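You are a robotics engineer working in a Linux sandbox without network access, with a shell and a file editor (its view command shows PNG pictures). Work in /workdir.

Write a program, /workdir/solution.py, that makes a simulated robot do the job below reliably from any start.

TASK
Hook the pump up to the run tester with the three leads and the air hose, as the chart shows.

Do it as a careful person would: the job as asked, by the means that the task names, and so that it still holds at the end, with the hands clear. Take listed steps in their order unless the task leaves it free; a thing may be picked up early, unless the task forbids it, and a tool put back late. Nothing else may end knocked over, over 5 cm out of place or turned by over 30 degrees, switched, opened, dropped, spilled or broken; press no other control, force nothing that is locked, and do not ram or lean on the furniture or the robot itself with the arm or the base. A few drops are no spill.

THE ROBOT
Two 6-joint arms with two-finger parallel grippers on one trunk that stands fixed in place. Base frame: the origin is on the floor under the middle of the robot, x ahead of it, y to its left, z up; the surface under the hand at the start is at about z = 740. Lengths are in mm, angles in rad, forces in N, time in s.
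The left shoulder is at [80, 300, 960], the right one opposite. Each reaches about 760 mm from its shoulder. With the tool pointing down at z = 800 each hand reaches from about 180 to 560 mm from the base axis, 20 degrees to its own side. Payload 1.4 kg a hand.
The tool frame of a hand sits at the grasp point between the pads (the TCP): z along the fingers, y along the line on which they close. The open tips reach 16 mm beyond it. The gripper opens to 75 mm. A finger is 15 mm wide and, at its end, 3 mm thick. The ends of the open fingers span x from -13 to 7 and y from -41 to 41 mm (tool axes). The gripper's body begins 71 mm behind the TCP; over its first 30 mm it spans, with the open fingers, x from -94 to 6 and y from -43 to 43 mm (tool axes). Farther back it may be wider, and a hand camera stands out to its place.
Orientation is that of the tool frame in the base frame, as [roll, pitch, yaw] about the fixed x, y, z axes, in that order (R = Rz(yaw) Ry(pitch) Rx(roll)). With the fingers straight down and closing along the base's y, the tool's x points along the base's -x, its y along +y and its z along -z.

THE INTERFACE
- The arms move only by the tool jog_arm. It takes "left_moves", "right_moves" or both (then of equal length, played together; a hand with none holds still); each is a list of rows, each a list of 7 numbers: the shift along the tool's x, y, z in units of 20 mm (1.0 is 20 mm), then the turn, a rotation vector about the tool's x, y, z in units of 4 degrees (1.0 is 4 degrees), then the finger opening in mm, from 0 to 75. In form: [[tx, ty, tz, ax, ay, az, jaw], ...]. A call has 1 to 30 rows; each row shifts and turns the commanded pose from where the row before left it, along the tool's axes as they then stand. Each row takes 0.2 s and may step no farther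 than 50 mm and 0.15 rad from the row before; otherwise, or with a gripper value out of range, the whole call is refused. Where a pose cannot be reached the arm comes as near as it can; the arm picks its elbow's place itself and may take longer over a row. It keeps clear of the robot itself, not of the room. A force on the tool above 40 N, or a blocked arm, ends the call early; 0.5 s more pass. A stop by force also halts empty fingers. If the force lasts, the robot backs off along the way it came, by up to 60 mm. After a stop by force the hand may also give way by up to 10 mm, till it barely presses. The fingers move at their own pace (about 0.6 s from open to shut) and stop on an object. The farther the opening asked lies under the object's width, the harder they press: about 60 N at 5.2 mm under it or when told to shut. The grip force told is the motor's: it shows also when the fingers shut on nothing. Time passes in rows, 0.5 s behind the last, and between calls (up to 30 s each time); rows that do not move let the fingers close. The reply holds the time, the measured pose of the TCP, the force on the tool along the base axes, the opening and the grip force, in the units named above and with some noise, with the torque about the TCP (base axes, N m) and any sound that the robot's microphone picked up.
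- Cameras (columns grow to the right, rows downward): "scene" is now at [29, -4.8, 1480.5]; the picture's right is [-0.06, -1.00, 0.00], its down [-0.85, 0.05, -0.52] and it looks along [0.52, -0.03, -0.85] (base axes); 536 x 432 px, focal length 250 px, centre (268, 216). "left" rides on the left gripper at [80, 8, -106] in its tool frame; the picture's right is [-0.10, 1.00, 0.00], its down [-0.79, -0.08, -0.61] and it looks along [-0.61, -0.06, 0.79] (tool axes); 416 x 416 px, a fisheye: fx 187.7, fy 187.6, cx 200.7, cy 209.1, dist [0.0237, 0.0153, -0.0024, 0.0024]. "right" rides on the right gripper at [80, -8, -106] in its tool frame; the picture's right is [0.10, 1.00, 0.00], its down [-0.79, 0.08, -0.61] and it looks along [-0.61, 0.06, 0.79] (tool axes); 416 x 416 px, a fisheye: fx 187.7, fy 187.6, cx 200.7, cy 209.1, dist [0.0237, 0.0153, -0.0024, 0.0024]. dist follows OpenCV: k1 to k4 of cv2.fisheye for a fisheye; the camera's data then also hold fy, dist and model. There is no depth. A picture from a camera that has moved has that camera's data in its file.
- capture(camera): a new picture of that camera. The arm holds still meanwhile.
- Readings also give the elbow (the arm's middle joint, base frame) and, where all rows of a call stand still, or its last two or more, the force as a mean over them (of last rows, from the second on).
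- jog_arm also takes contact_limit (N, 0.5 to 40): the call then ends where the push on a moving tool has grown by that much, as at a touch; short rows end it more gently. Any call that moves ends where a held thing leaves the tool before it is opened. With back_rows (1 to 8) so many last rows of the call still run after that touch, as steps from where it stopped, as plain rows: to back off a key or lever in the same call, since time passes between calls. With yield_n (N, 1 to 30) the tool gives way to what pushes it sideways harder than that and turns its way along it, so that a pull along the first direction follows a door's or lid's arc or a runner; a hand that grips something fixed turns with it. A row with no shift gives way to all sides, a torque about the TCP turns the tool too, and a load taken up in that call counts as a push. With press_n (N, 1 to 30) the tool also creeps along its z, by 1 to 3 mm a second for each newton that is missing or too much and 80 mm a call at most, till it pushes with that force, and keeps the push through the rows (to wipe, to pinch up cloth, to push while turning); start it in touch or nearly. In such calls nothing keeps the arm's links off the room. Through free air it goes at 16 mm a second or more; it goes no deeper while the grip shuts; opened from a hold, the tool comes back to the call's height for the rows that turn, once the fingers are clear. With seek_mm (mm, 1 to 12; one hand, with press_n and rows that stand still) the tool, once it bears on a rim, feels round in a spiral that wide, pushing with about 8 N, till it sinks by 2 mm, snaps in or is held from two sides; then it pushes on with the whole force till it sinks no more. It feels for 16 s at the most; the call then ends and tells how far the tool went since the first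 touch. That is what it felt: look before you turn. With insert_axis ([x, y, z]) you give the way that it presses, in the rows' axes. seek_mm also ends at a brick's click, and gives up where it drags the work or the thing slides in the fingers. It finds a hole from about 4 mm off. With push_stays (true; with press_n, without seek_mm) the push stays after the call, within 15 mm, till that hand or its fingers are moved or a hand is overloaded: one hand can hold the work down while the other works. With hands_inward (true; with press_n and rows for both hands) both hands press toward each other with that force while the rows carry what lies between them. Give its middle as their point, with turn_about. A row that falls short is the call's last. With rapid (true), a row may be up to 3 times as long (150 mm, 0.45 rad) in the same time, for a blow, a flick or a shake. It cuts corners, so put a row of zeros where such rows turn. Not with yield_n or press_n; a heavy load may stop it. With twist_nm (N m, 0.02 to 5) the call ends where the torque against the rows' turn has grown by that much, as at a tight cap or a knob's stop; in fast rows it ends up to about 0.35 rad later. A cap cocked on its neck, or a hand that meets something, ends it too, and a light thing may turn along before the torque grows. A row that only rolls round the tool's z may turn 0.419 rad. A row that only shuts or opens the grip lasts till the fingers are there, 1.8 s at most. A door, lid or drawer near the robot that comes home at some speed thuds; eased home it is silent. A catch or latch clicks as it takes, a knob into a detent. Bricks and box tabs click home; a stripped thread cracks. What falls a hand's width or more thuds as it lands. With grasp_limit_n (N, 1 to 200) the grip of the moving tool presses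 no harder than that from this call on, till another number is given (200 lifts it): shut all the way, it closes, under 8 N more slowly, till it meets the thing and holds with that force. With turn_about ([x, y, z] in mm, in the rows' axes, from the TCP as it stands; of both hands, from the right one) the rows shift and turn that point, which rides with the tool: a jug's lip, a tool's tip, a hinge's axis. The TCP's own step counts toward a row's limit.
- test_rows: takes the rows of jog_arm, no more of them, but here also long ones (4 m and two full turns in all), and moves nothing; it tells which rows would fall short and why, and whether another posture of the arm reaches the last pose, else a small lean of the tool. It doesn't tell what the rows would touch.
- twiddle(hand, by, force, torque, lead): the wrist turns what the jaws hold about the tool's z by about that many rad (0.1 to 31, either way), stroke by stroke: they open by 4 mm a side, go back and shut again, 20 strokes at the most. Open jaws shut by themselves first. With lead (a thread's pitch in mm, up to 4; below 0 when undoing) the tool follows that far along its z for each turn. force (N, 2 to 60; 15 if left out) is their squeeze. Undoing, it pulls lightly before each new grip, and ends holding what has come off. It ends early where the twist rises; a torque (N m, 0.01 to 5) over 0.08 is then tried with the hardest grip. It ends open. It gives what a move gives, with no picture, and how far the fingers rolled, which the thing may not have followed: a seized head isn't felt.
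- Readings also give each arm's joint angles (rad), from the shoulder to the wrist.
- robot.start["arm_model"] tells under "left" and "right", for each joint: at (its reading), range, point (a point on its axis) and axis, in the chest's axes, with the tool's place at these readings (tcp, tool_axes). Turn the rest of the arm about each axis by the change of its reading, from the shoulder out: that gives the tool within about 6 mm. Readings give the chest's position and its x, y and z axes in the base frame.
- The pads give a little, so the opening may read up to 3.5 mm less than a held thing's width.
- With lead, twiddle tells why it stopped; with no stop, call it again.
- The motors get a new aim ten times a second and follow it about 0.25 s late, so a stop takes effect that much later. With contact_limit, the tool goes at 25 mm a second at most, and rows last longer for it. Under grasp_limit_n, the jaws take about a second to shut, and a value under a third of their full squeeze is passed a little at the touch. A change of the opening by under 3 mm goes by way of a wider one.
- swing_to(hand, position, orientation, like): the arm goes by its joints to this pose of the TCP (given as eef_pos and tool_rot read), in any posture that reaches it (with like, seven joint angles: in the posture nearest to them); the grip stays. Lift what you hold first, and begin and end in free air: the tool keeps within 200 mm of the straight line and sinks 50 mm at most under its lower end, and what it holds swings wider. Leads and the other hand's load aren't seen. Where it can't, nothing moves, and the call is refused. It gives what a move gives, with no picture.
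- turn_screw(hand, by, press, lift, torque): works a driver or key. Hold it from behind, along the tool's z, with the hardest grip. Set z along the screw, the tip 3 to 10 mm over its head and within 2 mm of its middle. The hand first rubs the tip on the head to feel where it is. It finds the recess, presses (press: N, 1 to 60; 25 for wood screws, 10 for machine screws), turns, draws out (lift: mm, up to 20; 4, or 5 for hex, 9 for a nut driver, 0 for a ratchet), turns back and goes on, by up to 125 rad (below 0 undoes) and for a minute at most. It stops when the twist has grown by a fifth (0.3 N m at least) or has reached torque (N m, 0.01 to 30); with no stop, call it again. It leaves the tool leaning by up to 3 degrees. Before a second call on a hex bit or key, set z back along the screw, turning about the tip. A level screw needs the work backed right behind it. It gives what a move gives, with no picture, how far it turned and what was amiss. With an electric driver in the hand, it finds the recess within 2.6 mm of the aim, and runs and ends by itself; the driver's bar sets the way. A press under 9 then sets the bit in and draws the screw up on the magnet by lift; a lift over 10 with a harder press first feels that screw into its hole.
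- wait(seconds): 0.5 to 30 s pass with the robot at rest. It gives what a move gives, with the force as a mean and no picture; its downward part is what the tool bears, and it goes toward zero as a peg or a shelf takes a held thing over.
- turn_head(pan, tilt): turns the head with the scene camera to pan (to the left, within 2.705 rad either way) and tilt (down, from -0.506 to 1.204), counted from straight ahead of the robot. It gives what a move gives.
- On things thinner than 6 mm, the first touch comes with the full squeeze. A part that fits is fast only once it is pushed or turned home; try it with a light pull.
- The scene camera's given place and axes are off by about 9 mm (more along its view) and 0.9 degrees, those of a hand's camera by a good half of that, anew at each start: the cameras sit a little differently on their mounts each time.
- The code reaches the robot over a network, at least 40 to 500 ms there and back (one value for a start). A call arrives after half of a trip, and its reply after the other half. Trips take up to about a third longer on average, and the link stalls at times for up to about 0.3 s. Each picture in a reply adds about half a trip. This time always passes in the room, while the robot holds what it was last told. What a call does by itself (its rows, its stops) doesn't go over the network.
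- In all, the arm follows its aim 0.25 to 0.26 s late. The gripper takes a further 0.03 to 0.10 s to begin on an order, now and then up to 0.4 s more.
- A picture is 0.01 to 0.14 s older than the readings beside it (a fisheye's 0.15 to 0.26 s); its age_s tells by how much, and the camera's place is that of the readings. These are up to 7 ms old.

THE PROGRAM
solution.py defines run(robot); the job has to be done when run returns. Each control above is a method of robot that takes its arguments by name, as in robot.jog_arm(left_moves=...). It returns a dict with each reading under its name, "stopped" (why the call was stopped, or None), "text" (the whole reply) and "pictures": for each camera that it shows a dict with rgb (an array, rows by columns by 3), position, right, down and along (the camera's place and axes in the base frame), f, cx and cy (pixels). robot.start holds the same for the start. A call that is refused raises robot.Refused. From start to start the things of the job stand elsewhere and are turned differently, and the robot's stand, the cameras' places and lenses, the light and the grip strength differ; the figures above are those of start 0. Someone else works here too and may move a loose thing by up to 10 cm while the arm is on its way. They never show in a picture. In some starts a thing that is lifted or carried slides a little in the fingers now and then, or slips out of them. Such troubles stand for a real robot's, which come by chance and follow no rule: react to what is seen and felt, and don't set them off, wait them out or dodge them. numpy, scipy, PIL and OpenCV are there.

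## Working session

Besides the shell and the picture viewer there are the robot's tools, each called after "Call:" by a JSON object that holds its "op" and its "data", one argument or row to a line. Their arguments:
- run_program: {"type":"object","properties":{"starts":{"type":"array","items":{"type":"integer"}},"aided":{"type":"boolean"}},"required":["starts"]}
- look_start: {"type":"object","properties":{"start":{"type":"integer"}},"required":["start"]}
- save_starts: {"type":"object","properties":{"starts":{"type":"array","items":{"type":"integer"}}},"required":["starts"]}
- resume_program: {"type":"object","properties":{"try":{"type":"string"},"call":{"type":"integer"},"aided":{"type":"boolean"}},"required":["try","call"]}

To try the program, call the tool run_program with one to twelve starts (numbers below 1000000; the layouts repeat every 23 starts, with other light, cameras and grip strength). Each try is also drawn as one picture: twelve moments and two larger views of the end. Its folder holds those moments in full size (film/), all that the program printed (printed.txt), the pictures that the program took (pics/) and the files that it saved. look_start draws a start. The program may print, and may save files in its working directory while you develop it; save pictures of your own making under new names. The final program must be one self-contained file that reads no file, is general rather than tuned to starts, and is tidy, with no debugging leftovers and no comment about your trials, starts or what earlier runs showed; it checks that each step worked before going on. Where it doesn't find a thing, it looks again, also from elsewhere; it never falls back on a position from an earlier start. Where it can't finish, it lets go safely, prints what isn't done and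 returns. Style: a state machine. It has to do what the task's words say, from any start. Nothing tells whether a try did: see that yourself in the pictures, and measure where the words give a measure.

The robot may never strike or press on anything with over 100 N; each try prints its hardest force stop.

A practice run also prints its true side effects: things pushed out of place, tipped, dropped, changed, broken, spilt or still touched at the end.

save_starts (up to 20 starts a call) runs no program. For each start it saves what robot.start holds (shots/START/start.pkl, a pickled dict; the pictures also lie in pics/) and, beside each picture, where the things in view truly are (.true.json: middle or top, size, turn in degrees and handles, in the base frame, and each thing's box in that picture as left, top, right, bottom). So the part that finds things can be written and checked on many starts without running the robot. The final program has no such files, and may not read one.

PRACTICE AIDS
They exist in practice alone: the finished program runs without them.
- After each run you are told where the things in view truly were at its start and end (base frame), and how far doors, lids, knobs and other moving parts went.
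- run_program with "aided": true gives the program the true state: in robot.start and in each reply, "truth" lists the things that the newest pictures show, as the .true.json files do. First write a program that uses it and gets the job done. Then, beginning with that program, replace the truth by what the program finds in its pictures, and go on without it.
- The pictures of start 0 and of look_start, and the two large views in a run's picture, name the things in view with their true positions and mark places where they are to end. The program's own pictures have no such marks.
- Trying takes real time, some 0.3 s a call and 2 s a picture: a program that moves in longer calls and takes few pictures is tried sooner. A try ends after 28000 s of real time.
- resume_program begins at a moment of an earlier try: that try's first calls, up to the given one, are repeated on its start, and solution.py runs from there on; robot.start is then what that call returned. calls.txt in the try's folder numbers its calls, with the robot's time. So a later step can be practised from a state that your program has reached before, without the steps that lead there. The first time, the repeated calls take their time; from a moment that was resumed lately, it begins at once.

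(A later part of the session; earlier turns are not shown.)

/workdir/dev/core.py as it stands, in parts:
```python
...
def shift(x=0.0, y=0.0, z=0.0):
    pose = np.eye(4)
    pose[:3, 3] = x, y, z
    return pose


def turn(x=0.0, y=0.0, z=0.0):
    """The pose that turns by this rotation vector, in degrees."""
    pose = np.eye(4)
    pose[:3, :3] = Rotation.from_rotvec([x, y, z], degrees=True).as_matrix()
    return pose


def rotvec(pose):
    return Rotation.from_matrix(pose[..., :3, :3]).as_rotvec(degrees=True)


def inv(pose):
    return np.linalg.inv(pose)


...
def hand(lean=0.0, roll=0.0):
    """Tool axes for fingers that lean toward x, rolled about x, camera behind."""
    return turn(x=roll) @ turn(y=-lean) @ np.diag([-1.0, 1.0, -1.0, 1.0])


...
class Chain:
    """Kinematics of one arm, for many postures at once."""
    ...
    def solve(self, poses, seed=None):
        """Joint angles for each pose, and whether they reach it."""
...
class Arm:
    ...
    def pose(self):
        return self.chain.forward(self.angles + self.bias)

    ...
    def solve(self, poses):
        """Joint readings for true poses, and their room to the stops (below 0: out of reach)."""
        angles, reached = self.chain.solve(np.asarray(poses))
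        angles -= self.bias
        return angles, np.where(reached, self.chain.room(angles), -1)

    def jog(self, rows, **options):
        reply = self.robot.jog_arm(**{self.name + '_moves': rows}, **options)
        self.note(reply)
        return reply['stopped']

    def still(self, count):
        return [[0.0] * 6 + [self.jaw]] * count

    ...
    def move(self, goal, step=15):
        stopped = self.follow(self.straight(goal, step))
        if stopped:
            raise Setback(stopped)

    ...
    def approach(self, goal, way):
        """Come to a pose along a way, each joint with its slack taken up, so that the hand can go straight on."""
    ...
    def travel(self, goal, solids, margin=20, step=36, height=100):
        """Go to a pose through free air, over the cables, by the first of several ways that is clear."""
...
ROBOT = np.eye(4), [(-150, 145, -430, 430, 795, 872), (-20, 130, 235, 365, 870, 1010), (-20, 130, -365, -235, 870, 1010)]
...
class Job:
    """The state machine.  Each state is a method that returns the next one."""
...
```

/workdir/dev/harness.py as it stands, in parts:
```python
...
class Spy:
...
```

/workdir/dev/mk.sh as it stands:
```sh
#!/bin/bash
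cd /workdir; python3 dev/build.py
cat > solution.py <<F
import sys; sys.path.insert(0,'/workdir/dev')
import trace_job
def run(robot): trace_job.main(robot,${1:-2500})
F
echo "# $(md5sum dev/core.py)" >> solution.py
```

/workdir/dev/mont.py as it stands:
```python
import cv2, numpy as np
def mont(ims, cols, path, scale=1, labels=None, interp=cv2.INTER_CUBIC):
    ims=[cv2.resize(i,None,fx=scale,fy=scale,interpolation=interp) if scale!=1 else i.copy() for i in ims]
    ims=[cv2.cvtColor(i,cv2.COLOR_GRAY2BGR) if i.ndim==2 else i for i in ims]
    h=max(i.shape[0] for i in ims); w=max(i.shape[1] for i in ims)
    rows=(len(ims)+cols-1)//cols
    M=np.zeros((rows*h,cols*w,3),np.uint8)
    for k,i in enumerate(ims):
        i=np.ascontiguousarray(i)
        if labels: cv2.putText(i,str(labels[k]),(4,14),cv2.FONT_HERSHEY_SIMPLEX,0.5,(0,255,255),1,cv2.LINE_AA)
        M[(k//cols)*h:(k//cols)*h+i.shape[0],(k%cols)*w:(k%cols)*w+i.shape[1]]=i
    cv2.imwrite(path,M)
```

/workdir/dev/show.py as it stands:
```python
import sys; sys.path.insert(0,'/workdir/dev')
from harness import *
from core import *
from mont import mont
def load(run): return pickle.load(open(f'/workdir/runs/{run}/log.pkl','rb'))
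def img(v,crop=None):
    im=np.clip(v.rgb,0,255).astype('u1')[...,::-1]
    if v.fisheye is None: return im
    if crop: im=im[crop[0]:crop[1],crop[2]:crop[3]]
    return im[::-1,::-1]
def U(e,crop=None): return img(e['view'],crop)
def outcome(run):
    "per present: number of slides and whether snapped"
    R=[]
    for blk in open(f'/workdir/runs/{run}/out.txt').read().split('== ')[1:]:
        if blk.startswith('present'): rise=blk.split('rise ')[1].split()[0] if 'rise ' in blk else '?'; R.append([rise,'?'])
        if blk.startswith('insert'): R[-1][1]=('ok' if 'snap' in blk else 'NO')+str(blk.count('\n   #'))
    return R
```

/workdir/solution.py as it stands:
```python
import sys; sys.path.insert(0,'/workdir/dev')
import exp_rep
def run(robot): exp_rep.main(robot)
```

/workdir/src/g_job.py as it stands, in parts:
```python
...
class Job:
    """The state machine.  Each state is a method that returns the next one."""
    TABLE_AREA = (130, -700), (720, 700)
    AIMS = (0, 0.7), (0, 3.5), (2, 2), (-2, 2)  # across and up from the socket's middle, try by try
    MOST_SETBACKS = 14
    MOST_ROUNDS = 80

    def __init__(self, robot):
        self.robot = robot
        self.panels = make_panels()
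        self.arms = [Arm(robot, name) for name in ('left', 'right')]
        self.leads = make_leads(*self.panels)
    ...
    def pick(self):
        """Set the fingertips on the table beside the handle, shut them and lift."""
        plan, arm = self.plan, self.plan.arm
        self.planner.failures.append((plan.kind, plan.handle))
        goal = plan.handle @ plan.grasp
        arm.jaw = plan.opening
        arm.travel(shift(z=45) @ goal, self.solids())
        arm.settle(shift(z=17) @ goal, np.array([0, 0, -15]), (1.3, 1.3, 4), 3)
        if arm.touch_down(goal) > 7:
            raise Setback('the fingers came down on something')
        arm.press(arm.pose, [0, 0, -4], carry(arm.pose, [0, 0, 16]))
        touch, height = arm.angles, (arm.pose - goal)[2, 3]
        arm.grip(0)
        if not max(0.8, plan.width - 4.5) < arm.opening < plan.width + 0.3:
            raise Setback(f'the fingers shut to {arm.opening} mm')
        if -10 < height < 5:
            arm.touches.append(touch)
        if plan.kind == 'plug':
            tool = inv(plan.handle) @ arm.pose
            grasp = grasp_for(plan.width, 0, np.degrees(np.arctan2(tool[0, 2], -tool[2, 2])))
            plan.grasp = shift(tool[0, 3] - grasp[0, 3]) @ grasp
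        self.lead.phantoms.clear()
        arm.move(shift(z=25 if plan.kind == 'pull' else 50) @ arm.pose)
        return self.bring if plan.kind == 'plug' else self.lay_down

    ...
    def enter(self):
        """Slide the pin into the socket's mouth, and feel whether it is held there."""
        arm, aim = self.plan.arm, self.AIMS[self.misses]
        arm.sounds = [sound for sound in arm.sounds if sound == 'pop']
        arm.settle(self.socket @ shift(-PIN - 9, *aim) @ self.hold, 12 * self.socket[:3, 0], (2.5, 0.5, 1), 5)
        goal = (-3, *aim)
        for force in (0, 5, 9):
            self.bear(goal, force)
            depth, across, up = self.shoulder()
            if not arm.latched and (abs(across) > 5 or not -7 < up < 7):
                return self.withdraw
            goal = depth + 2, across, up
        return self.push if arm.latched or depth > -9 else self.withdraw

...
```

```bash
cd /workdir; cat runs/022_start4/out.txt | cut -c1-230
```

```text
## still mean [0.8 0.7 0.4] sd [0.1 0.1 0.1] joints sd [0.  0.7 0.  0.  0.  0. ]
  y [0.6 0.6 0.7 0.7 0.7 0.7 0.7 0.8] z [0.6 0.5 0.5 0.5 0.4 0.4 0.3 0.3]
  j0 [0. 0. 0. 0. 0. 0. 0. 0.] j3 [0. 0. 0. 0. 0. 0. 0. 0.] j4 [0. 0. 0. 0. 0. 0. 0. 0.]
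## wait mean [0.5 0.9 0. ] sd [0.1 0.1 0.1] joints sd [0.  0.  0.5 0.  0.  0. ]
  y [0.8 0.8 0.9 0.9 0.9 1.  1.  0.8] z [ 0.2  0.1  0.1 -0.  -0.1 -0.1 -0.2 -0. ]
  j0 [0. 0. 0. 0. 0. 0. 0. 0.] j3 [0. 0. 0. 0. 0. 0. 0. 0.] j4 [0. 0. 0. 0. 0. 0. 0. 0.]
## x 5 rows mean [-2.3  1.7 -2.6] sd [0.3 0.3 0.7] joints sd [2.1 2.7 1.7 2.5 1.1 1.7]
  y [2.4 1.7 1.7 1.5 1.4 1.5 1.8 1.5] z [-3.1 -2.3 -2.3 -2.8 -3.5 -1.  -2.4 -3.1]
  j0 [ 0.  3.  0.  0.  2. -2. -4. -2.] j3 [ 0. -2.  2.  0.  0.  5.  2. -4.] j4 [ 0.  2.  0.  0.  2. -1. -1.  0.]
## x 1 row mean [-1.4  2.4 -2.4] sd [1.1 0.7 1.3] joints sd [3.1 4.2 5.1 5.1 1.7 2. ]
  y [1.6 1.8 2.  2.2 3.1 2.6 2.  3.8] z [-2.8 -0.8 -4.1 -4.2 -2.4 -1.9 -0.3 -2.8]
  j0 [ 0.  4. -3.  0. -7. -5. -2. -2.] j3 [ 0. 10. -4. -4.  0.  5.  9.  5.] j4 [ 0.  1. -2.  0. -4. -4. -2. -2.]
## x 20 rows mean [ 3.2  1.7 -3.2] sd [3.1 0.5 0.4] joints sd [ 4.8 10.4  9.9  1.8  3.6  3.3]
  y [2.7 1.7 2.1 1.4 1.1 1.3 1.9 1.6] z [-3.6 -3.2 -2.4 -3.5 -2.8 -3.5 -3.3 -3. ]
  j0 [  0.  -3.  -7.  -7.  -5. -10. -14. -15.] j3 [ 0.  0.  2.  2. -2. -2. -3. -2.] j4 [  0.  -3.  -5.  -5.  -7.  -7. -10. -12.]
## xy 5 rows mean [ 7.7  2.3 -3. ] sd [0.6 0.3 0.6] joints sd [1.9 2.5 2.8 3.2 1.4 1.3]
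  y [2.1 2.2 2.6 2.5 2.6 2.3 2.5 1.5] z [-3.5 -2.8 -2.2 -2.2 -3.9 -3.1 -3.5 -2.8]
  j0 [0. 3. 3. 5. 3. 3. 7. 2.] j3 [ 0.  6.  9.  7. -1.  4.  2.  4.] j4 [0. 2. 2. 4. 2. 2. 4. 0.]
## xy 20 rows mean [13.2  1.5 -3.5] sd [2.9 0.3 0.8] joints sd [ 3.9 11.3  9.8  3.3  3.6  3.4]
  y [1.9 1.3 1.1 1.5 1.3 1.7 1.7 1.9] z [-2.3 -3.8 -2.1 -3.3 -4.1 -3.5 -4.1 -4.4]
  j0 [ 0.  0.  2. -5. -4. -9. -9. -5.] j3 [ 0. -4.  3. -2. -7. -5. -7. -5.] j4 [ 0.  0.  0. -5. -3. -9. -9. -5.]
## xy 1 row mean [17.7  2.8 -2.9] sd [0.4 1.  1.5] joints sd [4.2 4.5 3.3 5.9 3.  2.9]
  y [1.  2.  2.3 2.3 3.8 3.7 3.7 3.3] z [-1.2 -0.7 -2.1 -2.8 -2.7 -3.9 -4.6 -5.3]
  j0 [  0.  -5.  -2.  -5. -12. -11. -11.  -4.] j3 [  0.   6.  -5.  -5.  -7.  -8. -10. -15.] j4 [ 0. -4. -4. -5. -9. -9. -9. -4.]
## steps of 2 mean [ 4.3  1.  -3.1] sd [8.7 0.7 1. ] joints sd [10.2 28.8 31.5  1.7  6.4  6.4]
  y [ 1.8  1.7  1.4  1.3  1.8  2.2  1.2  0.4  0.8  0.9  0.9  0.7  0.2 -0.  -0.3] z [-2.3 -2.5 -3.  -4.  -4.7 -5.2 -3.9 -3.6 -2.9 -2.9 -2.6 -1.8 -2.2 -2.  -2.3]
  j0 [  0.  -4.  -4.  -5.  -9. -12. -14. -16. -21. -21. -24. -26. -30. -30. -31.] j3 [ 0.  2.  2.  2. -2. -2. -2. -2. -2.  0.  0.  2.  2.  0.  2.] j4 [  0.  -2.  -2.  -2.  -3.  -5.  -5.  -9. -10. -12. -14. -16. -17. -17. -19.]
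## steps of 2 mean [ 3.9  0.8 -4. ] sd [8.5 0.7 0.5] joints sd [12.3 28.  29.7  1.4  8.   7.7]
  y [ 1.1  1.  -0.2 -0.4  0.6  1.4  0.6  2.3  1.4  1.4  0.7  0.7  0.7  0.3  0.3] z [-4.  -3.8 -4.  -3.5 -5.  -4.7 -3.6 -4.7 -4.5 -4.  -3.9 -3.7 -3.6 -3.1 -3.4]
  j0 [  0.   0.   0.  -2.  -7. -14. -16. -21. -21. -25. -25. -28. -32. -33. -35.] j3 [ 0.  2.  2.  2.  0.  0.  0.  0.  0.  0. -2. -2. -2. -2. -2.] j4 [  0.   0.   1.   0.  -4.  -7.  -9. -11. -12. -14. -16. -18. -19. -21. -23.]
```

```bash
cd /workdir; cat > dev/t42.py <<'E'
from show import *
st,log=pickle.load(open(f'/workdir/runs/{sys.argv[1]}/calls.pkl','rb')); name=sys.argv[2]; lo,hi=map(int,sys.argv[3:5])
ch=Chain(st['arm_model'][name],np.array(st['chest position']))
def rd(r):
    T=shift(*r[name+'_eef_pos']); T[:3,:3]=Rotation.from_euler('xyz',r[name+'_tool_rot']).as_matrix(); return T
C=rd(st)
for n,(k,kw,r) in enumerate(log,1):
    if k!='jog_arm' or name+'_moves' not in kw: continue
    for row in kw[name+'_moves']: C=C@shift(*np.array(row[:3])*20)@turn(*np.array(row[3:6])*4)
    M=rd(r); raw=np.array(r[name+'_joint angles'])[Chain.JOINTS]
    if r['stopped']: C=M
    qc=ch.solve(C[None],raw)[0][0]
    if lo<=n<=hi: print(n,len(kw[name+'_moves']),'STOP' if r['stopped'] else '','pos',(M-C)[:3,3],'rot',rotvec(M@inv(C))*17.45,'q',1000*(raw-qc))
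E
python3 dev/t42.py 021_start4 left 1 112 | awk 'NR%3==0 || $1>84' | cut -c1-170
```

```text
6 14  pos [0.8 1.5 1.5] rot [ 1.4 -7.2  3.5] q [-4.2 -4.9  0.5 -1.6 -2.6 -0.4]
11 2  pos [0.6 1.5 1.4] rot [ 3.4 -6.2  3.5] q [-4.2 -4.9  0.5 -1.6 -0.6  1.6]
17 16  pos [ 0.5 -1.4 -1.3] rot [6.7 8.1 4.3] q [  4.   13.6 -13.4  12.2   6.6   6.7]
23 10  pos [ 0.5 -1.1  0.1] rot [-3.3  1.9  3.1] q [ 1.7  2.8 -5.4  7.2  1.2  6.7]
29 8  pos [-0.9  0.4 -2.6] rot [2.8 2.4 7.4] q [2.6 2.5 2.8 0.5 6.  7.8]
61 12  pos [-0.9  0.5  1.4] rot [ 1.6 -2.8  1.5] q [ 2.2 -8.1  6.1 -1.   2.7  4.7]
64 11  pos [ 1.3 -0.2  2.4] rot [-6.6 -2.8  0.6] q [-3.4 -5.5 -0.6  2.  -5.6 -2.5]
67 2  pos [ 1.8 -2.8  5.8] rot [-13.5  -2.6   0.7] q [  0.  -14.2  -7.2  14.2 -10.6   2.9]
70 9  pos [-3.2  0.1 -1.2] rot [ 3.5  5.3 -1.7] q [ 4.2 -0.1  2.4  4.5 -0.7  2.9]
73 5  pos [-0.7  1.9 -4.6] rot [ 5.8  2.3 -0.4] q [-0.5  7.1  9.5 -9.4  1.5 -1.6]
77 3  pos [-0.3  1.3  1.3] rot [-5.4 -5.8  1.9] q [ -0.1 -73.1 141.7 -75.8   1.8  -0.3]
81 12  pos [2.1 0.4 1.9] rot [-1.5 -3.5 -0.6] q [-3.4 -2.5 -2.3  1.8 -0.3 -2.6]
84 2  pos [ 14.3 -16.2  22.2] rot [-73.6 -58.1  -9.4] q [ -2.4 -27.6 -10.3 -54.7 -16.2  -2.1]
85 5  pos [-3.8  4.3 -5.4] rot [16.1 17.8 -5.5] q [-1.3  4.7  4.7 16.3 -4.7 -4. ]
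86 15  pos [-2.  -0.6  3.5] rot [ 11.2  17.8 -14.6] q [  2.4 -15.3 -16.4  48.9  -5.5  -9.3]
87 10  pos [-3.   0.1 -0.1] rot [10.8 16.2 -3.6] q [ 3.5 -6.2 -6.8 31.9  2.  -1.9]
89 9  pos [-2.4  1.3  0.4] rot [ 5.6 12.1 -4.9] q [-0.2 -8.7  0.6 20.4 -2.5 -3.5]
90 9  pos [-1.4  0.6  1.1] rot [ 8.6 10.2 -6.3] q [ 1.2 -7.5 -6.2 25.2  0.3 -7.5]
91 8  pos [-2.7  0.   0.3] rot [10.7 15.4 -4.1] q [ 5.3 -6.9 -5.8 32.2  3.4 -2.6]
92 8  pos [-3.5  1.9 -0.1] rot [10.8  8.7 -9.3] q [ -0.8  -8.    6.7  11.7  -1.4 -12. ]
93 8  pos [-3.4  2.3  0.4] rot [ 6.  13.2 -3.6] q [ -2.5 -10.5   4.   19.2  -4.5  -5.3]
94 8  pos [-9.   0.6 -4.3] rot [ 15.9  36.3 -11.7] q [ 6.4 -6.2  3.4 40.2 -2.  -4.2]
95 4  pos [-32.    6.6 -25.7] rot [ 50.9 151.7 -33.3] q [  4.8  -4.6  14.8 146.3 -30.1  -9.3]
96 3  pos [-51.9   8.6 -48.4] rot [ 79.6 244.7 -51.1] q [ 10.9   3.3  39.6 211.9 -43.9  -7.6]
97 2  pos [-58.    7.5 -53.4] rot [ 86.  267.3 -61.3] q [ 19.3  -0.1  48.9 227.6 -47.7  -7.4]
98 2  pos [-59.9   5.2 -53.4] rot [ 89.4 268.5 -66. ] q [ 25.   -1.9  49.3 233.4 -44.4  -7.5]
99 3  pos [-60.6   3.7 -52.1] rot [ 82.7 268.4 -73.4] q [ 26.8  -6.   49.8 233.3 -50.9  -7.9]
100 10  pos [-3.6  2.4 -3.5] rot [13.4 23.3 -8.2] q [-1.8  1.9 -4.  27.9 -5.9 -9.9]
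101 4  pos [-1.9  1.1 -1.1] rot [ 10.8  18.6 -11.1] q [ -3.3  -2.4  -7.7  27.6 -10.1 -14.1]
102 9  pos [-2.4 -0.3 -0.4] rot [ 4.   9.2 -2.2] q [ 4.6 -3.  -0.1 14.9  0.7  0.9]
104 8  pos [-1.9  0.5  0. ] rot [ 9.6 13.7 -2.2] q [ 3.1 -3.8 -5.6 27.1  2.7 -1.2]
105 8  pos [-1.2  0.8  0.5] rot [ 6.7 12.1 -8.1] q [-1.2 -5.  -6.5 25.2 -5.5 -8.7]
106 8  pos [-7.1  1.5 -2.7] rot [10.  31.7 -8.9] q [ 0.3 -7.9  2.3 38.7 -8.4 -5.2]
107 5  pos [-27.    4.1 -27. ] rot [ 40.  134.4 -31.1] q [  6.   14.2  10.3 112.1 -27.9  -5.9]
108 5  pos [-44.8   6.  -48.8] rot [ 68.9 218.  -46.7] q [ 13.   24.4  32.4 169.9 -38.5  -5.8]
109 3  pos [-53.2   4.7 -52.6] rot [ 76.3 250.4 -53.7] q [ 20.2  11.4  41.2 205.9 -40.2  -5.2]
110 2  pos [-52.6   2.6 -51. ] rot [ 71.6 241.2 -58. ] q [ 24.5   7.6  44.3 198.  -39.9  -3.7]
111 9  pos [ 0.9 -0.4 -1.6] rot [ 4.3 11.  -7. ] q [ -1.2   7.5 -12.6  14.5  -6.6  -5.5]
112 2  pos [-0.9  0.5 -2.2] rot [ 7.8 12.9 -6.3] q [-1.2  6.5 -7.6 14.5 -3.6 -7.5]
```

```bash
cd /workdir; cat > dev/exp_rep.py <<'E'
from harness import *
from core import *
def main(robot):
    sys.stdout=open('out.txt','w',buffering=1); spy=Spy(robot); job=Job(spy); arm=job.arms[0]; rng=np.random.default_rng(1)
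    try:
        job.park_other=None
        other=job.arms[1]; other.move(shift(-90,0,50)@other.pose@turn(y=-10),35); other.travel(other.parking,[ROBOT])
        arm.jaw=11.
        for y in (200,-20):
          P=shift(400,y,880)@hand(49); arm.move(shift(-40,0,20)@P); arm.move(P)
          def rows(d,n): return [[*(P[:3,:3].T@np.array(d,float))/20/n,0,0,0,11.]]*n
          for prep in ('plain','slack'):
            for n in (1,3,8,24):
              A=[]
              for i in range(10):
                G=shift(*rng.uniform(-3,3,3))@P
                if prep=='slack': arm.approach(G,np.array([12.,0,0]))
                else: arm.move(shift(-20)@G); arm.jog(rows([20,0,0],6)+arm.still(1))
                a=arm.pose; arm.jog(rows([10,0,0],n)+arm.still(1)); A.append((arm.pose-a)[:3,3])
              A=np.array(A); print(y,prep,n,'mean',A.mean(0),'sd',A.std(0),'y',A[:,1])
    except Exception: traceback.print_exc(file=sys.stdout)
    sys.stdout=sys.__stdout__; print('done',spy.t)
E
```

```text
(no output)
```

Call:
{"op": "run_program", "data": {
  "starts": [5],
  "aided": true
}}

```text
start 5: the program ran to its end; ended at 959 s after 406 calls; force stops 0; side effects: none; picture: runs/023_start5/film.png
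truly, at the start (base frame, mm): red test lead middle [363.0, 390.0, 743.0]; red plug middle [359.0, 246.0, 746.0], turned 7.0 degrees; red plug middle [403.0, 253.0, 746.0], turned 8.0 degrees; blue test lead middle [505.0, -187.0, 743.0]; blue plug middle [477.0, -47.0, 746.0], turned 2.0 degrees; blue plug middle [521.0, -45.0, 746.0], turned 2.0 degrees; purple test lead middle [392.0, 481.0, 744.0]; purple plug middle [447.0, 349.0, 746.0], turned 25.0 degrees; purple plug middle [484.0, 372.0, 746.0], turned 33.0 degrees; yellow air hose middle [417.0, -166.0, 744.0]; hose plug middle [339.0, -47.0, 747.0], turned 26.0 degrees; hose plug middle [379.0, -27.0, 747.0], turned 25.0 degrees; finished twin pump middle [587.0, 222.0, 859.0], turned -90.0 degrees
truly, at the end (base frame, mm): red test lead middle [363.0, 390.0, 743.0]; red plug middle [359.0, 246.0, 746.0], turned 7.0 degrees; red plug middle [403.0, 253.0, 746.0], turned 8.0 degrees; blue test lead middle [505.0, -187.0, 743.0]; blue plug middle [477.0, -47.0, 746.0], turned 2.0 degrees; blue plug middle [521.0, -45.0, 746.0], turned 2.0 degrees; purple test lead middle [392.0, 481.0, 744.0]; purple plug middle [447.0, 349.0, 746.0], turned 25.0 degrees; purple plug middle [484.0, 372.0, 746.0], turned 33.0 degrees; yellow air hose middle [417.0, -166.0, 744.0]; hose plug middle [339.0, -47.0, 747.0], turned 26.0 degrees; hose plug middle [379.0, -27.0, 747.0], turned 25.0 degrees; finished twin pump middle [587.0, 222.0, 859.0], turned -90.0 degrees; hook-up chart middle [802.0, 31.0, 948.0], turned -85.0 degrees; head gasket middle [455.0, -820.0, 758.0], turned -90.0 degrees
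done 958.9
```

```bash
cd /workdir; cat runs/023_start5/out.txt | cut -c1-230
```

```text
200 plain 1 mean [ 9.9 -0.2 -0.1] sd [0.7 0.5 1. ] y [-0.5  0.2 -0.3 -1.  -0.3  0.5 -0.1 -0.9  0.2 -0. ]
200 plain 3 mean [10.  -0.5  0.2] sd [0.6 0.7 0.6] y [-1.  -0.1 -0.3 -0.7  0.6 -2.  -0.4 -0.7  0.3 -0.2]
200 plain 8 mean [ 9.7 -0.4  0.1] sd [0.8 0.9 1.3] y [ 1.4 -0.9 -0.9 -0.2 -1.9 -1.1 -0.4 -0.3 -0.1  0.5]
200 plain 24 mean [10.7  0.   1.5] sd [1.1 1.  1.3] y [ 1.9  0.7 -0.  -0.5 -0.1 -0.5  0.5  1.2 -0.7 -1.8]
200 slack 1 mean [ 9.8  0.1 -0.4] sd [0.5 0.9 0.9] y [-0.5  0.2  2.2 -0.  -1.3  0.9  0.3  0.3 -0.4 -0.3]
200 slack 3 mean [ 9.8 -0.4  0.2] sd [0.8 0.6 1. ] y [-0.4 -0.1 -1.2 -0.  -0.9 -1.1  0.5  0.4 -0.4 -0.2]
200 slack 8 mean [9.5 0.  0.3] sd [1.4 0.8 1.4] y [ 0.7 -0.2 -0.2  0.7  1.4  0.8 -1.1 -0.1 -0.2 -1.3]
200 slack 24 mean [10.2 -0.5  1. ] sd [0.9 1.1 0.9] y [ 1.5 -0.5 -1.  -0.1  0.2 -2.4  0.2 -0.2 -0.2 -2. ]
-20 plain 1 mean [10.3  0.3  0.1] sd [0.4 1.  0.5] y [ 0.7  0.9  0.1  1.2 -1.5  0.6 -0.   2.  -1.3  0.7]
-20 plain 3 mean [ 9.9 -0.2 -0.2] sd [0.7 0.8 1.1] y [-0.4 -0.6 -0.1  0.5 -0.   1.5 -1.3 -1.2 -0.4 -0.1]
-20 plain 8 mean [ 9.8 -0.1  0.1] sd [0.9 1.1 1. ] y [-0.7  0.1  0.6 -1.   1.2 -1.7  0.3  2.  -0.6 -1. ]
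-20 plain 24 mean [10.5 -0.3  0.9] sd [0.6 1.  0.8] y [-0.2  1.9 -1.3  0.1 -1.2 -1.7  0.1  0.2 -0.1 -0.6]
-20 slack 1 mean [ 9.9  0.5 -0.1] sd [0.6 0.8 0.6] y [-0.   0.8  1.4  0.4  0.7  0.2 -1.   0.6  2.1 -0.3]
-20 slack 3 mean [10.  -0.1 -0. ] sd [0.9 1.5 1.2] y [ 0.2 -0.8  1.  -2.1 -0.   0.3 -0.9  0.7 -2.3  3.3]
-20 slack 8 mean [ 9.6 -0.1  0.2] sd [1.  1.2 0.9] y [-0.8  0.5 -1.1  0.6  0.3  0.2 -2.  -1.1 -0.   2.5]
-20 slack 24 mean [10.3 -0.3  0.7] sd [0.7 1.9 0.5] y [-2.1  0.8 -1.9  0.6 -1.4 -0.7 -0.   1.2  3.8 -2.9]
```

```bash
cd /workdir; grep -l seek dev/*.py runs/*/solution.py runs/*/out.txt runs/*/printed.txt 2>/dev/null | head; grep -h -i -E 'seek|spiral|felt' runs/00*/printed.txt runs/0[01]*/out.txt 2>/dev/null | cut -c1-420 | head -8
```

```text
dev/exp1.py
runs/010_start1/out.txt
   < 88 jog_arm {'press_n': 20, 'seek_mm': 4, 'insert_axis': [-0.713399041154028, -0.011419936111975065, 0.7006649649723559]} ['the right tool went since the first touch: [0.7, 0.0, -0.4]']
seek [-9.0 -3.1 -8.7 | 0.5 9.0 -4.4] [-10.4  -3.1   3.4]
   < 129 jog_arm {'press_n': 20, 'seek_mm': 4, 'insert_axis': [-0.6977910457176139, -0.00402152586916907, 0.7162900835876493]} ['the right tool went since the first touch: [0.7, -1.2, 2.3]']
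seek [-1.5 -3.0 0.8 | 1.9 7.1 -0.4] [-11.7  -0.9   3. ]
```

```bash
cd /workdir; cat > dev/sub.py <<'E'
def sub(f,*pairs):
    f='/workdir/'+f; s=open(f).read()
    for a,b in pairs:
        assert s.count(a)==1,(f,a,s.count(a)); s=s.replace(a,b)
    open(f,'w').write(s)
E
cd dev; python3 - <<'E'
from sub import sub
sub('src/g_job.py',
("AIMS = (0, 0.7), (0, 3.5), (2, 2), (-2, 2)  # across","AIMS = (0, 1), (0, 2.5), (1.5, 2), (-1.5, 2), (0, 5), (0, -1)  # across"),
("(2.5, 0.5, 1), 5)","(3, 0.8, 1.3), 3)"),
("(1.3, 1.3, 4), 3)","(1.6, 1.6, 4), 3)"),
)
E
cd ..; dev/mk.sh 1700
```

```text
(no output)
```

Call:
{"op": "run_program", "data": {
  "starts": [0,2,3,5,6,7,8,9,10,11,13,19],
  "aided": true
}}

```text
start 0: the program ran to its end; ended at 746 s after 301 calls; force stops 0; side effects: none; picture: runs/024_start0/film.png
truly, at the start (base frame, mm): red test lead middle [414.0, 245.0, 743.0]; red plug middle [347.0, 119.0, 746.0], turned -19.0 degrees; red plug middle [388.0, 105.0, 746.0], turned -19.0 degrees; blue test lead middle [329.0, -387.0, 743.0]; blue plug middle [328.0, -244.0, 746.0], turned -8.0 degrees; blue plug middle [372.0, -251.0, 746.0], turned -10.0 degrees; purple test lead middle [516.0, 383.0, 743.0]; purple plug middle [567.0, 249.0, 746.0], turned 30.0 degrees; purple plug middle [605.0, 270.0, 746.0], turned 30.0 degrees; yellow air hose middle [362.0, -301.0, 745.0]; hose plug middle [352.0, -159.0, 747.0], turned -3.0 degrees; hose plug middle [396.0, -162.0, 747.0], turned -3.0 degrees; finished twin pump middle [587.0, 72.0, 859.0], turned -90.0 degrees; hook-up chart middle [791.0, -92.0, 948.0], turned -88.0 degrees
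truly, at the end (base frame, mm): red test lead middle [430.0, -49.0, 789.0]; red plug middle [519.0, 122.0, 802.0], turned 91.0 degrees; red plug middle [519.0, -204.0, 802.0], turned -90.0 degrees; blue test lead middle [415.0, -75.0, 773.0]; blue plug middle [519.0, 94.0, 802.0], turned -91.0 degrees; blue plug middle [519.0, -240.0, 802.0], turned -89.0 degrees; purple test lead middle [456.0, -74.0, 774.0]; purple plug middle [519.0, -168.0, 802.0], turned 90.0 degrees; purple plug middle [519.0, 66.0, 802.0], turned 91.0 degrees; yellow air hose middle [433.0, -127.0, 778.0]; hose plug middle [519.0, -288.0, 802.0], turned -90.0 degrees; hose plug middle [519.0, 33.0, 802.0], turned -87.0 degrees
real 1489 t 746 calls 301 pics 57 plugged [2, 2, 2, 2] setbacks [0, 0, 1, 0] rounds 12

start 2: the program ran to its end; ended at 802 s after 319 calls; force stops 0; side effects: none; picture: runs/024_start2/film.png
truly, at the start (base frame, mm): red test lead middle [409.0, 288.0, 743.0]; red plug middle [362.0, 153.0, 746.0], turned -10.0 degrees; red plug middle [406.0, 145.0, 746.0], turned -10.0 degrees; blue test lead middle [499.0, -249.0, 743.0]; blue plug middle [470.0, -120.0, 746.0], turned 21.0 degrees; blue plug middle [511.0, -105.0, 746.0], turned 21.0 degrees; purple test lead middle [434.0, 371.0, 744.0]; purple plug middle [430.0, 227.0, 746.0], turned 6.0 degrees; purple plug middle [475.0, 234.0, 746.0], turned 4.0 degrees; yellow air hose middle [402.0, -256.0, 744.0]; hose plug middle [349.0, -123.0, 747.0], turned 13.0 degrees; hose plug middle [392.0, -113.0, 747.0], turned 13.0 degrees
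truly, at the end (base frame, mm): red test lead middle [440.0, 10.0, 777.0]; red plug middle [519.0, 172.0, 802.0], turned 92.0 degrees; red plug middle [519.0, -154.0, 802.0], turned -89.0 degrees; blue test lead middle [450.0, -21.0, 778.0]; blue plug middle [520.0, 144.0, 802.0], turned 91.0 degrees; blue plug middle [519.0, -190.0, 802.0], turned 91.0 degrees; purple test lead middle [410.0, 1.0, 772.0]; purple plug middle [520.0, 116.0, 802.0], turned 91.0 degrees; purple plug middle [519.0, -118.0, 802.0], turned 89.0 degrees; yellow air hose middle [428.0, -76.0, 785.0]; hose plug middle [519.0, -237.0, 802.0], turned -91.0 degrees; hose plug middle [520.0, 84.0, 802.0], turned -89.0 degrees
real 1490 t 802 calls 319 pics 59 plugged [2, 2, 2, 2] setbacks [0, 0, 0, 0] rounds 12

start 3: the program ran to its end; ended at 1480 s after 573 calls; force stops 0; side effects: none; picture: runs/024_start3/film.png
truly, at the start (base frame, mm): red test lead middle [386.0, 404.0, 743.0]; red plug middle [388.0, 261.0, 746.0], turned 9.0 degrees; red plug middle [431.0, 268.0, 746.0], turned 9.0 degrees; blue test lead middle [397.0, -277.0, 743.0]; blue plug middle [342.0, -152.0, 746.0], turned 38.0 degrees; blue plug middle [382.0, -136.0, 746.0], turned 11.0 degrees; purple test lead middle [469.0, 252.0, 743.0]; purple plug middle [427.0, 114.0, 746.0], turned -8.0 degrees; purple plug middle [471.0, 108.0, 746.0], turned -8.0 degrees; yellow air hose middle [396.0, -328.0, 746.0]; hose plug middle [462.0, -200.0, 748.0], turned -41.0 degrees; hose plug middle [497.0, -227.0, 747.0], turned -36.0 degrees; finished twin pump middle [587.0, 122.0, 859.0], turned -90.0 degrees
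truly, at the end (base frame, mm): red test lead middle [441.0, 9.0, 783.0]; red plug middle [519.0, 172.0, 802.0], turned 90.0 degrees; red plug middle [518.0, -154.0, 802.0], turned -91.0 degrees; blue test lead middle [415.0, -31.0, 776.0]; blue plug middle [519.0, 144.0, 802.0], turned -89.0 degrees; blue plug middle [519.0, -190.0, 802.0], turned -90.0 degrees; purple test lead middle [440.0, 46.0, 787.0]; purple plug middle [519.0, -118.0, 802.0], turned -90.0 degrees; purple plug middle [519.0, 116.0, 802.0], turned 87.0 degrees; yellow air hose middle [426.0, -76.0, 781.0]; hose plug middle [519.0, -237.0, 802.0], turned -90.0 degrees; hose plug middle [518.0, 84.0, 802.0], turned -87.0 degrees
real 2747 t 1480 calls 573 pics 102 plugged [2, 2, 2, 2] setbacks [0, 0, 9, 0] rounds 28

start 5: the program ran to its end; ended at 1723 s after 621 calls; force stops 0; side effects: none; picture: runs/024_start5/film.png
truly, at the start (base frame, mm): red test lead middle [363.0, 390.0, 743.0]; red plug middle [359.0, 246.0, 746.0], turned 7.0 degrees; red plug middle [403.0, 253.0, 746.0], turned 8.0 degrees; blue test lead middle [505.0, -187.0, 743.0]; blue plug middle [477.0, -47.0, 746.0], turned 2.0 degrees; blue plug middle [521.0, -45.0, 746.0], turned 2.0 degrees; purple test lead middle [392.0, 481.0, 744.0]; purple plug middle [447.0, 349.0, 746.0], turned 25.0 degrees; purple plug middle [484.0, 372.0, 746.0], turned 33.0 degrees; yellow air hose middle [417.0, -166.0, 744.0]; hose plug middle [339.0, -47.0, 747.0], turned 26.0 degrees; hose plug middle [379.0, -27.0, 747.0], turned 25.0 degrees; finished twin pump middle [587.0, 222.0, 859.0], turned -90.0 degrees
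truly, at the end (base frame, mm): red test lead middle [425.0, 95.0, 773.0]; red plug middle [518.0, -54.0, 802.0], turned 91.0 degrees; red plug middle [517.0, 271.0, 802.0], turned 92.0 degrees; blue test lead middle [438.0, 78.0, 779.0]; blue plug middle [519.0, 243.0, 802.0], turned 91.0 degrees; blue plug middle [519.0, -90.0, 802.0], turned 90.0 degrees; purple test lead middle [427.0, 107.0, 771.0]; purple plug middle [519.0, -18.0, 802.0], turned -92.0 degrees; purple plug middle [519.0, 215.0, 802.0], turned 92.0 degrees; yellow air hose middle [434.0, 29.0, 788.0]; hose plug middle [518.0, -138.0, 801.0], turned -86.0 degrees; hose plug middle [519.0, 183.0, 801.0], turned -92.0 degrees; hook-up chart middle [802.0, 31.0, 948.0], turned -85.0 degrees; finished twin pump middle [587.0, 221.0, 859.0], turned -90.0 degrees
real 3401 t 1723 calls 621 pics 97 plugged [2, 2, 2, 2] setbacks [0, 4, 0, 6] rounds 26

start 6: the program ran to its end; ended at 1528 s after 554 calls; force stops 0; side effects: none; picture: runs/024_start6/film.png
truly, at the start (base frame, mm): red test lead middle [346.0, 257.0, 743.0]; red plug middle [376.0, 117.0, 746.0], turned 21.0 degrees; red plug middle [417.0, 133.0, 746.0], turned 21.0 degrees; blue test lead middle [374.0, -310.0, 743.0]; blue plug middle [304.0, -179.0, 746.0], turned 22.0 degrees; blue plug middle [344.0, -177.0, 746.0], turned 23.0 degrees; purple test lead middle [414.0, 360.0, 743.0]; purple plug middle [402.0, 217.0, 746.0], turned 4.0 degrees; purple plug middle [446.0, 220.0, 746.0], turned 4.0 degrees; yellow air hose middle [400.0, -221.0, 745.0]; hose plug middle [342.0, -92.0, 747.0], turned 15.0 degrees; hose plug middle [385.0, -78.0, 747.0], turned 15.0 degrees; finished twin pump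 middle [537.0, 172.0, 859.0], turned -90.0 degrees
truly, at the end (base frame, mm): red test lead middle [374.0, 59.0, 766.0]; red plug middle [468.0, -104.0, 802.0], turned 90.0 degrees; red plug middle [470.0, 222.0, 802.0], turned 91.0 degrees; blue test lead middle [381.0, 27.0, 784.0]; blue plug middle [469.0, 194.0, 802.0], turned 94.0 degrees; blue plug middle [469.0, -140.0, 802.0], turned -90.0 degrees; purple test lead middle [383.0, 27.0, 765.0]; purple plug middle [469.0, 166.0, 802.0], turned 90.0 degrees; purple plug middle [469.0, -68.0, 802.0], turned 90.0 degrees; yellow air hose middle [393.0, -17.0, 781.0]; hose plug middle [468.0, -187.0, 802.0], turned -91.0 degrees; hose plug middle [469.0, 133.0, 802.0], turned 92.0 degrees
real 3047 t 1528 calls 554 pics 85 plugged [2, 2, 2, 2] setbacks [0, 0, 0, 2] rounds 22

start 7: the program ran to its end; ended at 1400 s after 579 calls; force stops 0; side effects: none; picture: runs/024_start7/film.png
truly, at the start (base frame, mm): red test lead middle [357.0, 352.0, 743.0]; red plug middle [308.0, 217.0, 746.0], turned -11.0 degrees; red plug middle [352.0, 209.0, 746.0], turned -11.0 degrees; blue test lead middle [222.0, -190.0, 733.0]; blue plug middle [261.0, -53.0, 746.0], turned -28.0 degrees; blue plug middle [300.0, -74.0, 746.0], turned -28.0 degrees; purple test lead middle [546.0, 463.0, 743.0]; purple plug middle [447.0, 358.0, 746.0], turned -35.0 degrees; purple plug middle [484.0, 334.0, 746.0], turned -34.0 degrees; yellow air hose middle [512.0, -223.0, 744.0]; hose plug middle [464.0, -89.0, 747.0], turned 11.0 degrees; hose plug middle [508.0, -80.0, 747.0], turned 11.0 degrees; finished twin pump middle [587.0, 222.0, 859.0], turned -90.0 degrees
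truly, at the end (base frame, mm): red test lead middle [410.0, 108.0, 775.0]; red plug middle [519.0, -54.0, 802.0], turned 91.0 degrees; red plug middle [518.0, 272.0, 802.0], turned 92.0 degrees; blue test lead middle [435.0, 82.0, 774.0]; blue plug middle [519.0, 244.0, 802.0], turned -89.0 degrees; blue plug middle [518.0, -90.0, 802.0], turned -91.0 degrees; purple test lead middle [469.0, 68.0, 786.0]; purple plug middle [519.0, 215.0, 802.0], turned 95.0 degrees; purple plug middle [519.0, -18.0, 802.0], turned -90.0 degrees; yellow air hose middle [409.0, 23.0, 774.0]; hose plug middle [519.0, 183.0, 802.0], turned -88.0 degrees; hose plug middle [519.0, -138.0, 802.0], turned -88.0 degrees
real 2862 t 1400 calls 579 pics 96 plugged [2, 2, 2, 2] setbacks [0, 3, 1, 0] rounds 20

start 8: the program ran to its end; ended at 1718 s after 633 calls; force stops 0; side effects: none; picture: runs/024_start8/film.png
truly, at the start (base frame, mm): red test lead middle [318.0, 233.0, 743.0]; red plug middle [365.0, 98.0, 746.0], turned 28.0 degrees; red plug middle [404.0, 118.0, 746.0], turned 28.0 degrees; blue test lead middle [338.0, -288.0, 743.0]; blue plug middle [237.0, -187.0, 746.0], turned 36.0 degrees; blue plug middle [272.0, -161.0, 746.0], turned 36.0 degrees; purple test lead middle [391.0, 395.0, 743.0]; purple plug middle [372.0, 253.0, 746.0], turned 1.0 degrees; purple plug middle [416.0, 254.0, 746.0], turned 1.0 degrees; yellow air hose middle [438.0, -213.0, 744.0]; hose plug middle [349.0, -102.0, 747.0], turned 30.0 degrees; hose plug middle [387.0, -80.0, 747.0], turned 30.0 degrees; finished twin pump middle [537.0, 172.0, 859.0], turned -90.0 degrees
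truly, at the end (base frame, mm): red test lead middle [392.0, 58.0, 771.0]; red plug middle [468.0, 222.0, 802.0], turned 92.0 degrees; red plug middle [469.0, -104.0, 802.0], turned 90.0 degrees; blue test lead middle [430.0, 61.0, 790.0]; blue plug middle [469.0, 194.0, 802.0], turned 91.0 degrees; blue plug middle [467.0, -139.0, 802.0], turned -92.0 degrees; purple test lead middle [455.0, -25.0, 770.0]; purple plug middle [469.0, 166.0, 802.0], turned 93.0 degrees; purple plug middle [468.0, -68.0, 802.0], turned 93.0 degrees; yellow air hose middle [354.0, 211.0, 760.0]; hose plug middle [387.0, 211.0, 765.0], turned -164.0 degrees; hose plug middle [469.0, 134.0, 801.0], turned 84.0 degrees; finished twin pump middle [538.0, 172.0, 859.0], turned -90.0 degrees; hook-up chart middle [738.0, 167.0, 948.0], turned -90.0 degrees
real 3434 t 1718 calls 633 pics 114 plugged [2, 2, 2, 1] setbacks [0, 1, 0, 14] rounds 25

start 9: the program ran to its end; ended at 118 s after 57 calls; force stops 0; side effects: none; picture: runs/024_start9/film.png
truly, at the start (base frame, mm): red test lead middle [394.0, 461.0, 743.0]; red plug middle [312.0, 344.0, 746.0], turned -26.0 degrees; red plug middle [352.0, 325.0, 746.0], turned -26.0 degrees; blue test lead middle [305.0, -176.0, 743.0]; blue plug middle [215.0, -65.0, 746.0], turned 30.0 degrees; blue plug middle [253.0, -43.0, 746.0], turned 30.0 degrees; purple test lead middle [546.0, 556.0, 743.0]; purple plug middle [505.0, 419.0, 746.0], turned -8.0 degrees; purple plug middle [549.0, 413.0, 746.0], turned -8.0 degrees; yellow air hose middle [340.0, -221.0, 746.0]; hose plug middle [406.0, -94.0, 748.0], turned -40.0 degrees; hose plug middle [443.0, -120.0, 747.0], turned -36.0 degrees; finished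 twin pump middle [537.0, 222.0, 859.0], turned -90.0 degrees
truly, at the end (base frame, mm): red test lead middle [394.0, 461.0, 743.0]; red plug middle [312.0, 344.0, 746.0], turned -26.0 degrees; red plug middle [352.0, 325.0, 746.0], turned -26.0 degrees; blue test lead middle [305.0, -176.0, 743.0]; blue plug middle [215.0, -65.0, 746.0], turned 30.0 degrees; blue plug middle [253.0, -43.0, 746.0], turned 30.0 degrees; purple test lead middle [546.0, 556.0, 743.0]; yellow air hose middle [340.0, -221.0, 746.0]; hose plug middle [406.0, -94.0, 748.0], turned -40.0 degrees; hose plug middle [443.0, -120.0, 747.0], turned -36.0 degrees; head gasket middle [405.0, -820.0, 758.0], turned -90.0 degrees
real 230 t 118 calls 57 pics 24 plugged [0, 0, 0, 0] setbacks [1, 0, 0, 0] rounds 0

start 10: the program ran to its end; ended at 1539 s after 592 calls; force stops 0; side effects: none; picture: runs/024_start10/film.png
truly, at the start (base frame, mm): red test lead middle [415.0, 393.0, 743.0]; red plug middle [321.0, 285.0, 746.0], turned -32.0 degrees; red plug middle [359.0, 262.0, 746.0], turned -32.0 degrees; blue test lead middle [395.0, -230.0, 743.0]; blue plug middle [453.0, -100.0, 746.0], turned -28.0 degrees; blue plug middle [490.0, -123.0, 746.0], turned -34.0 degrees; purple test lead middle [479.0, 273.0, 743.0]; purple plug middle [443.0, 141.0, 746.0], turned -19.0 degrees; purple plug middle [484.0, 127.0, 746.0], turned -19.0 degrees; yellow air hose middle [371.0, -194.0, 746.0]; hose plug middle [329.0, -57.0, 747.0], turned 9.0 degrees; hose plug middle [373.0, -51.0, 747.0], turned 9.0 degrees
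truly, at the end (base frame, mm): red test lead middle [440.0, 58.0, 783.0]; red plug middle [519.0, -104.0, 802.0], turned 90.0 degrees; red plug middle [519.0, 222.0, 802.0], turned 91.0 degrees; blue test lead middle [461.0, -262.0, 755.0]; blue plug middle [518.0, -140.0, 802.0], turned -87.0 degrees; blue plug middle [486.0, -152.0, 746.0], turned 1.0 degrees; purple test lead middle [424.0, 42.0, 772.0]; purple plug middle [519.0, -68.0, 801.0], turned -87.0 degrees; purple plug middle [518.0, 166.0, 802.0], turned -88.0 degrees; yellow air hose middle [430.0, -27.0, 781.0]; hose plug middle [519.0, -188.0, 802.0], turned -91.0 degrees; hose plug middle [519.0, 133.0, 802.0], turned -88.0 degrees
real 2661 t 1539 calls 592 pics 127 plugged [2, 1, 2, 2] setbacks [0, 14, 1, 0] rounds 31

start 11: the program ran to its end; ended at 863 s after 350 calls; force stops 0; side effects: none; picture: runs/024_start11/film.png
truly, at the start (base frame, mm): red test lead middle [314.0, 271.0, 743.0]; red plug middle [380.0, 144.0, 746.0], turned 36.0 degrees; red plug middle [415.0, 170.0, 746.0], turned 36.0 degrees; blue test lead middle [469.0, -250.0, 743.0]; blue plug middle [434.0, -111.0, 746.0], turned 5.0 degrees; blue plug middle [478.0, -107.0, 746.0], turned 5.0 degrees; purple test lead middle [488.0, 373.0, 743.0]; purple plug middle [399.0, 261.0, 746.0], turned -30.0 degrees; purple plug middle [437.0, 239.0, 746.0], turned -29.0 degrees; yellow air hose middle [388.0, -192.0, 744.0]; hose plug middle [349.0, -54.0, 747.0], turned 7.0 degrees; hose plug middle [393.0, -49.0, 747.0], turned 7.0 degrees; finished twin pump middle [587.0, 222.0, 859.0], turned -90.0 degrees
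truly, at the end (base frame, mm): red test lead middle [433.0, 108.0, 773.0]; red plug middle [519.0, 272.0, 802.0], turned 92.0 degrees; red plug middle [519.0, -54.0, 802.0], turned 89.0 degrees; blue test lead middle [455.0, 84.0, 777.0]; blue plug middle [519.0, -90.0, 802.0], turned -90.0 degrees; blue plug middle [520.0, 244.0, 802.0], turned -88.0 degrees; purple test lead middle [419.0, 94.0, 775.0]; purple plug middle [520.0, 216.0, 802.0], turned 99.0 degrees; purple plug middle [519.0, -18.0, 802.0], turned 90.0 degrees; yellow air hose middle [434.0, 23.0, 784.0]; hose plug middle [519.0, -138.0, 802.0], turned -90.0 degrees; hose plug middle [519.0, 183.0, 802.0], turned -88.0 degrees
real 1618 t 863 calls 350 pics 63 plugged [2, 2, 2, 2] setbacks [0, 0, 0, 0] rounds 15

start 13: the program ran to its end; ended at 1428 s after 504 calls; force stops 0; side effects: none; picture: runs/024_start13/film.png
truly, at the start (base frame, mm): red test lead middle [345.0, 427.0, 743.0]; red plug middle [315.0, 287.0, 746.0], turned -3.0 degrees; red plug middle [358.0, 285.0, 746.0], turned -3.0 degrees; blue test lead middle [364.0, -247.0, 743.0]; blue plug middle [376.0, -105.0, 746.0], turned -14.0 degrees; blue plug middle [418.0, -115.0, 746.0], turned -14.0 degrees; purple test lead middle [591.0, 575.0, 743.0]; purple plug middle [504.0, 462.0, 746.0], turned -29.0 degrees; purple plug middle [543.0, 441.0, 746.0], turned -28.0 degrees; yellow air hose middle [491.0, -279.0, 744.0]; hose plug middle [469.0, -138.0, 747.0], turned 0.0 degrees; hose plug middle [513.0, -138.0, 747.0], turned 0.0 degrees; finished twin pump middle [587.0, 272.0, 859.0], turned -90.0 degrees
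truly, at the end (base frame, mm): red test lead middle [419.0, 161.0, 772.0]; red plug middle [519.0, -4.0, 802.0], turned -98.0 degrees; red plug middle [520.0, 322.0, 802.0], turned 91.0 degrees; blue test lead middle [417.0, 114.0, 777.0]; blue plug middle [519.0, 294.0, 802.0], turned -89.0 degrees; blue plug middle [519.0, -40.0, 802.0], turned -90.0 degrees; purple test lead middle [417.0, 152.0, 772.0]; purple plug middle [519.0, 32.0, 802.0], turned -90.0 degrees; purple plug middle [519.0, 266.0, 802.0], turned 91.0 degrees; yellow air hose middle [451.0, 79.0, 784.0]; hose plug middle [519.0, 233.0, 802.0], turned 92.0 degrees; hose plug middle [519.0, -87.0, 802.0], turned -91.0 degrees; head gasket middle [455.0, -770.0, 758.0], turned -90.0 degrees
real 2726 t 1428 calls 504 pics 93 plugged [2, 2, 2, 2] setbacks [0, 0, 0, 7] rounds 21

start 19: the program ran to its end; ended at 1723 s after 678 calls; force stops 0; side effects: none; picture: runs/024_start19/film.png
truly, at the start (base frame, mm): red test lead middle [399.0, 230.0, 743.0]; red plug middle [335.0, 102.0, 746.0], turned -18.0 degrees; red plug middle [377.0, 89.0, 746.0], turned -18.0 degrees; blue test lead middle [447.0, -222.0, 743.0]; blue plug middle [348.0, -118.0, 746.0], turned 35.0 degrees; blue plug middle [384.0, -93.0, 746.0], turned 35.0 degrees; purple test lead middle [499.0, 217.0, 743.0]; purple plug middle [459.0, 79.0, 746.0], turned -7.0 degrees; purple plug middle [503.0, 74.0, 746.0], turned -7.0 degrees; yellow air hose middle [490.0, -289.0, 746.0]; hose plug middle [472.0, -147.0, 748.0], turned -7.0 degrees; hose plug middle [517.0, -148.0, 747.0], turned 0.0 degrees; finished twin pump middle [587.0, 122.0, 859.0], turned -90.0 degrees
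truly, at the end (base frame, mm): red test lead middle [418.0, 4.0, 778.0]; red plug middle [519.0, -154.0, 801.0], turned 91.0 degrees; red plug middle [520.0, 172.0, 802.0], turned 90.0 degrees; blue test lead middle [428.0, -34.0, 777.0]; blue plug middle [520.0, 144.0, 802.0], turned -90.0 degrees; blue plug middle [519.0, -190.0, 802.0], turned -93.0 degrees; purple test lead middle [447.0, 26.0, 773.0]; purple plug middle [519.0, -118.0, 802.0], turned 90.0 degrees; purple plug middle [519.0, 116.0, 802.0], turned -89.0 degrees; yellow air hose middle [410.0, -77.0, 773.0]; hose plug middle [520.0, 84.0, 802.0], turned -89.0 degrees; hose plug middle [519.0, -238.0, 802.0], turned -92.0 degrees
real 3216 t 1722 calls 678 pics 118 plugged [2, 2, 2, 2] setbacks [3, 0, 1, 2] rounds 28
```

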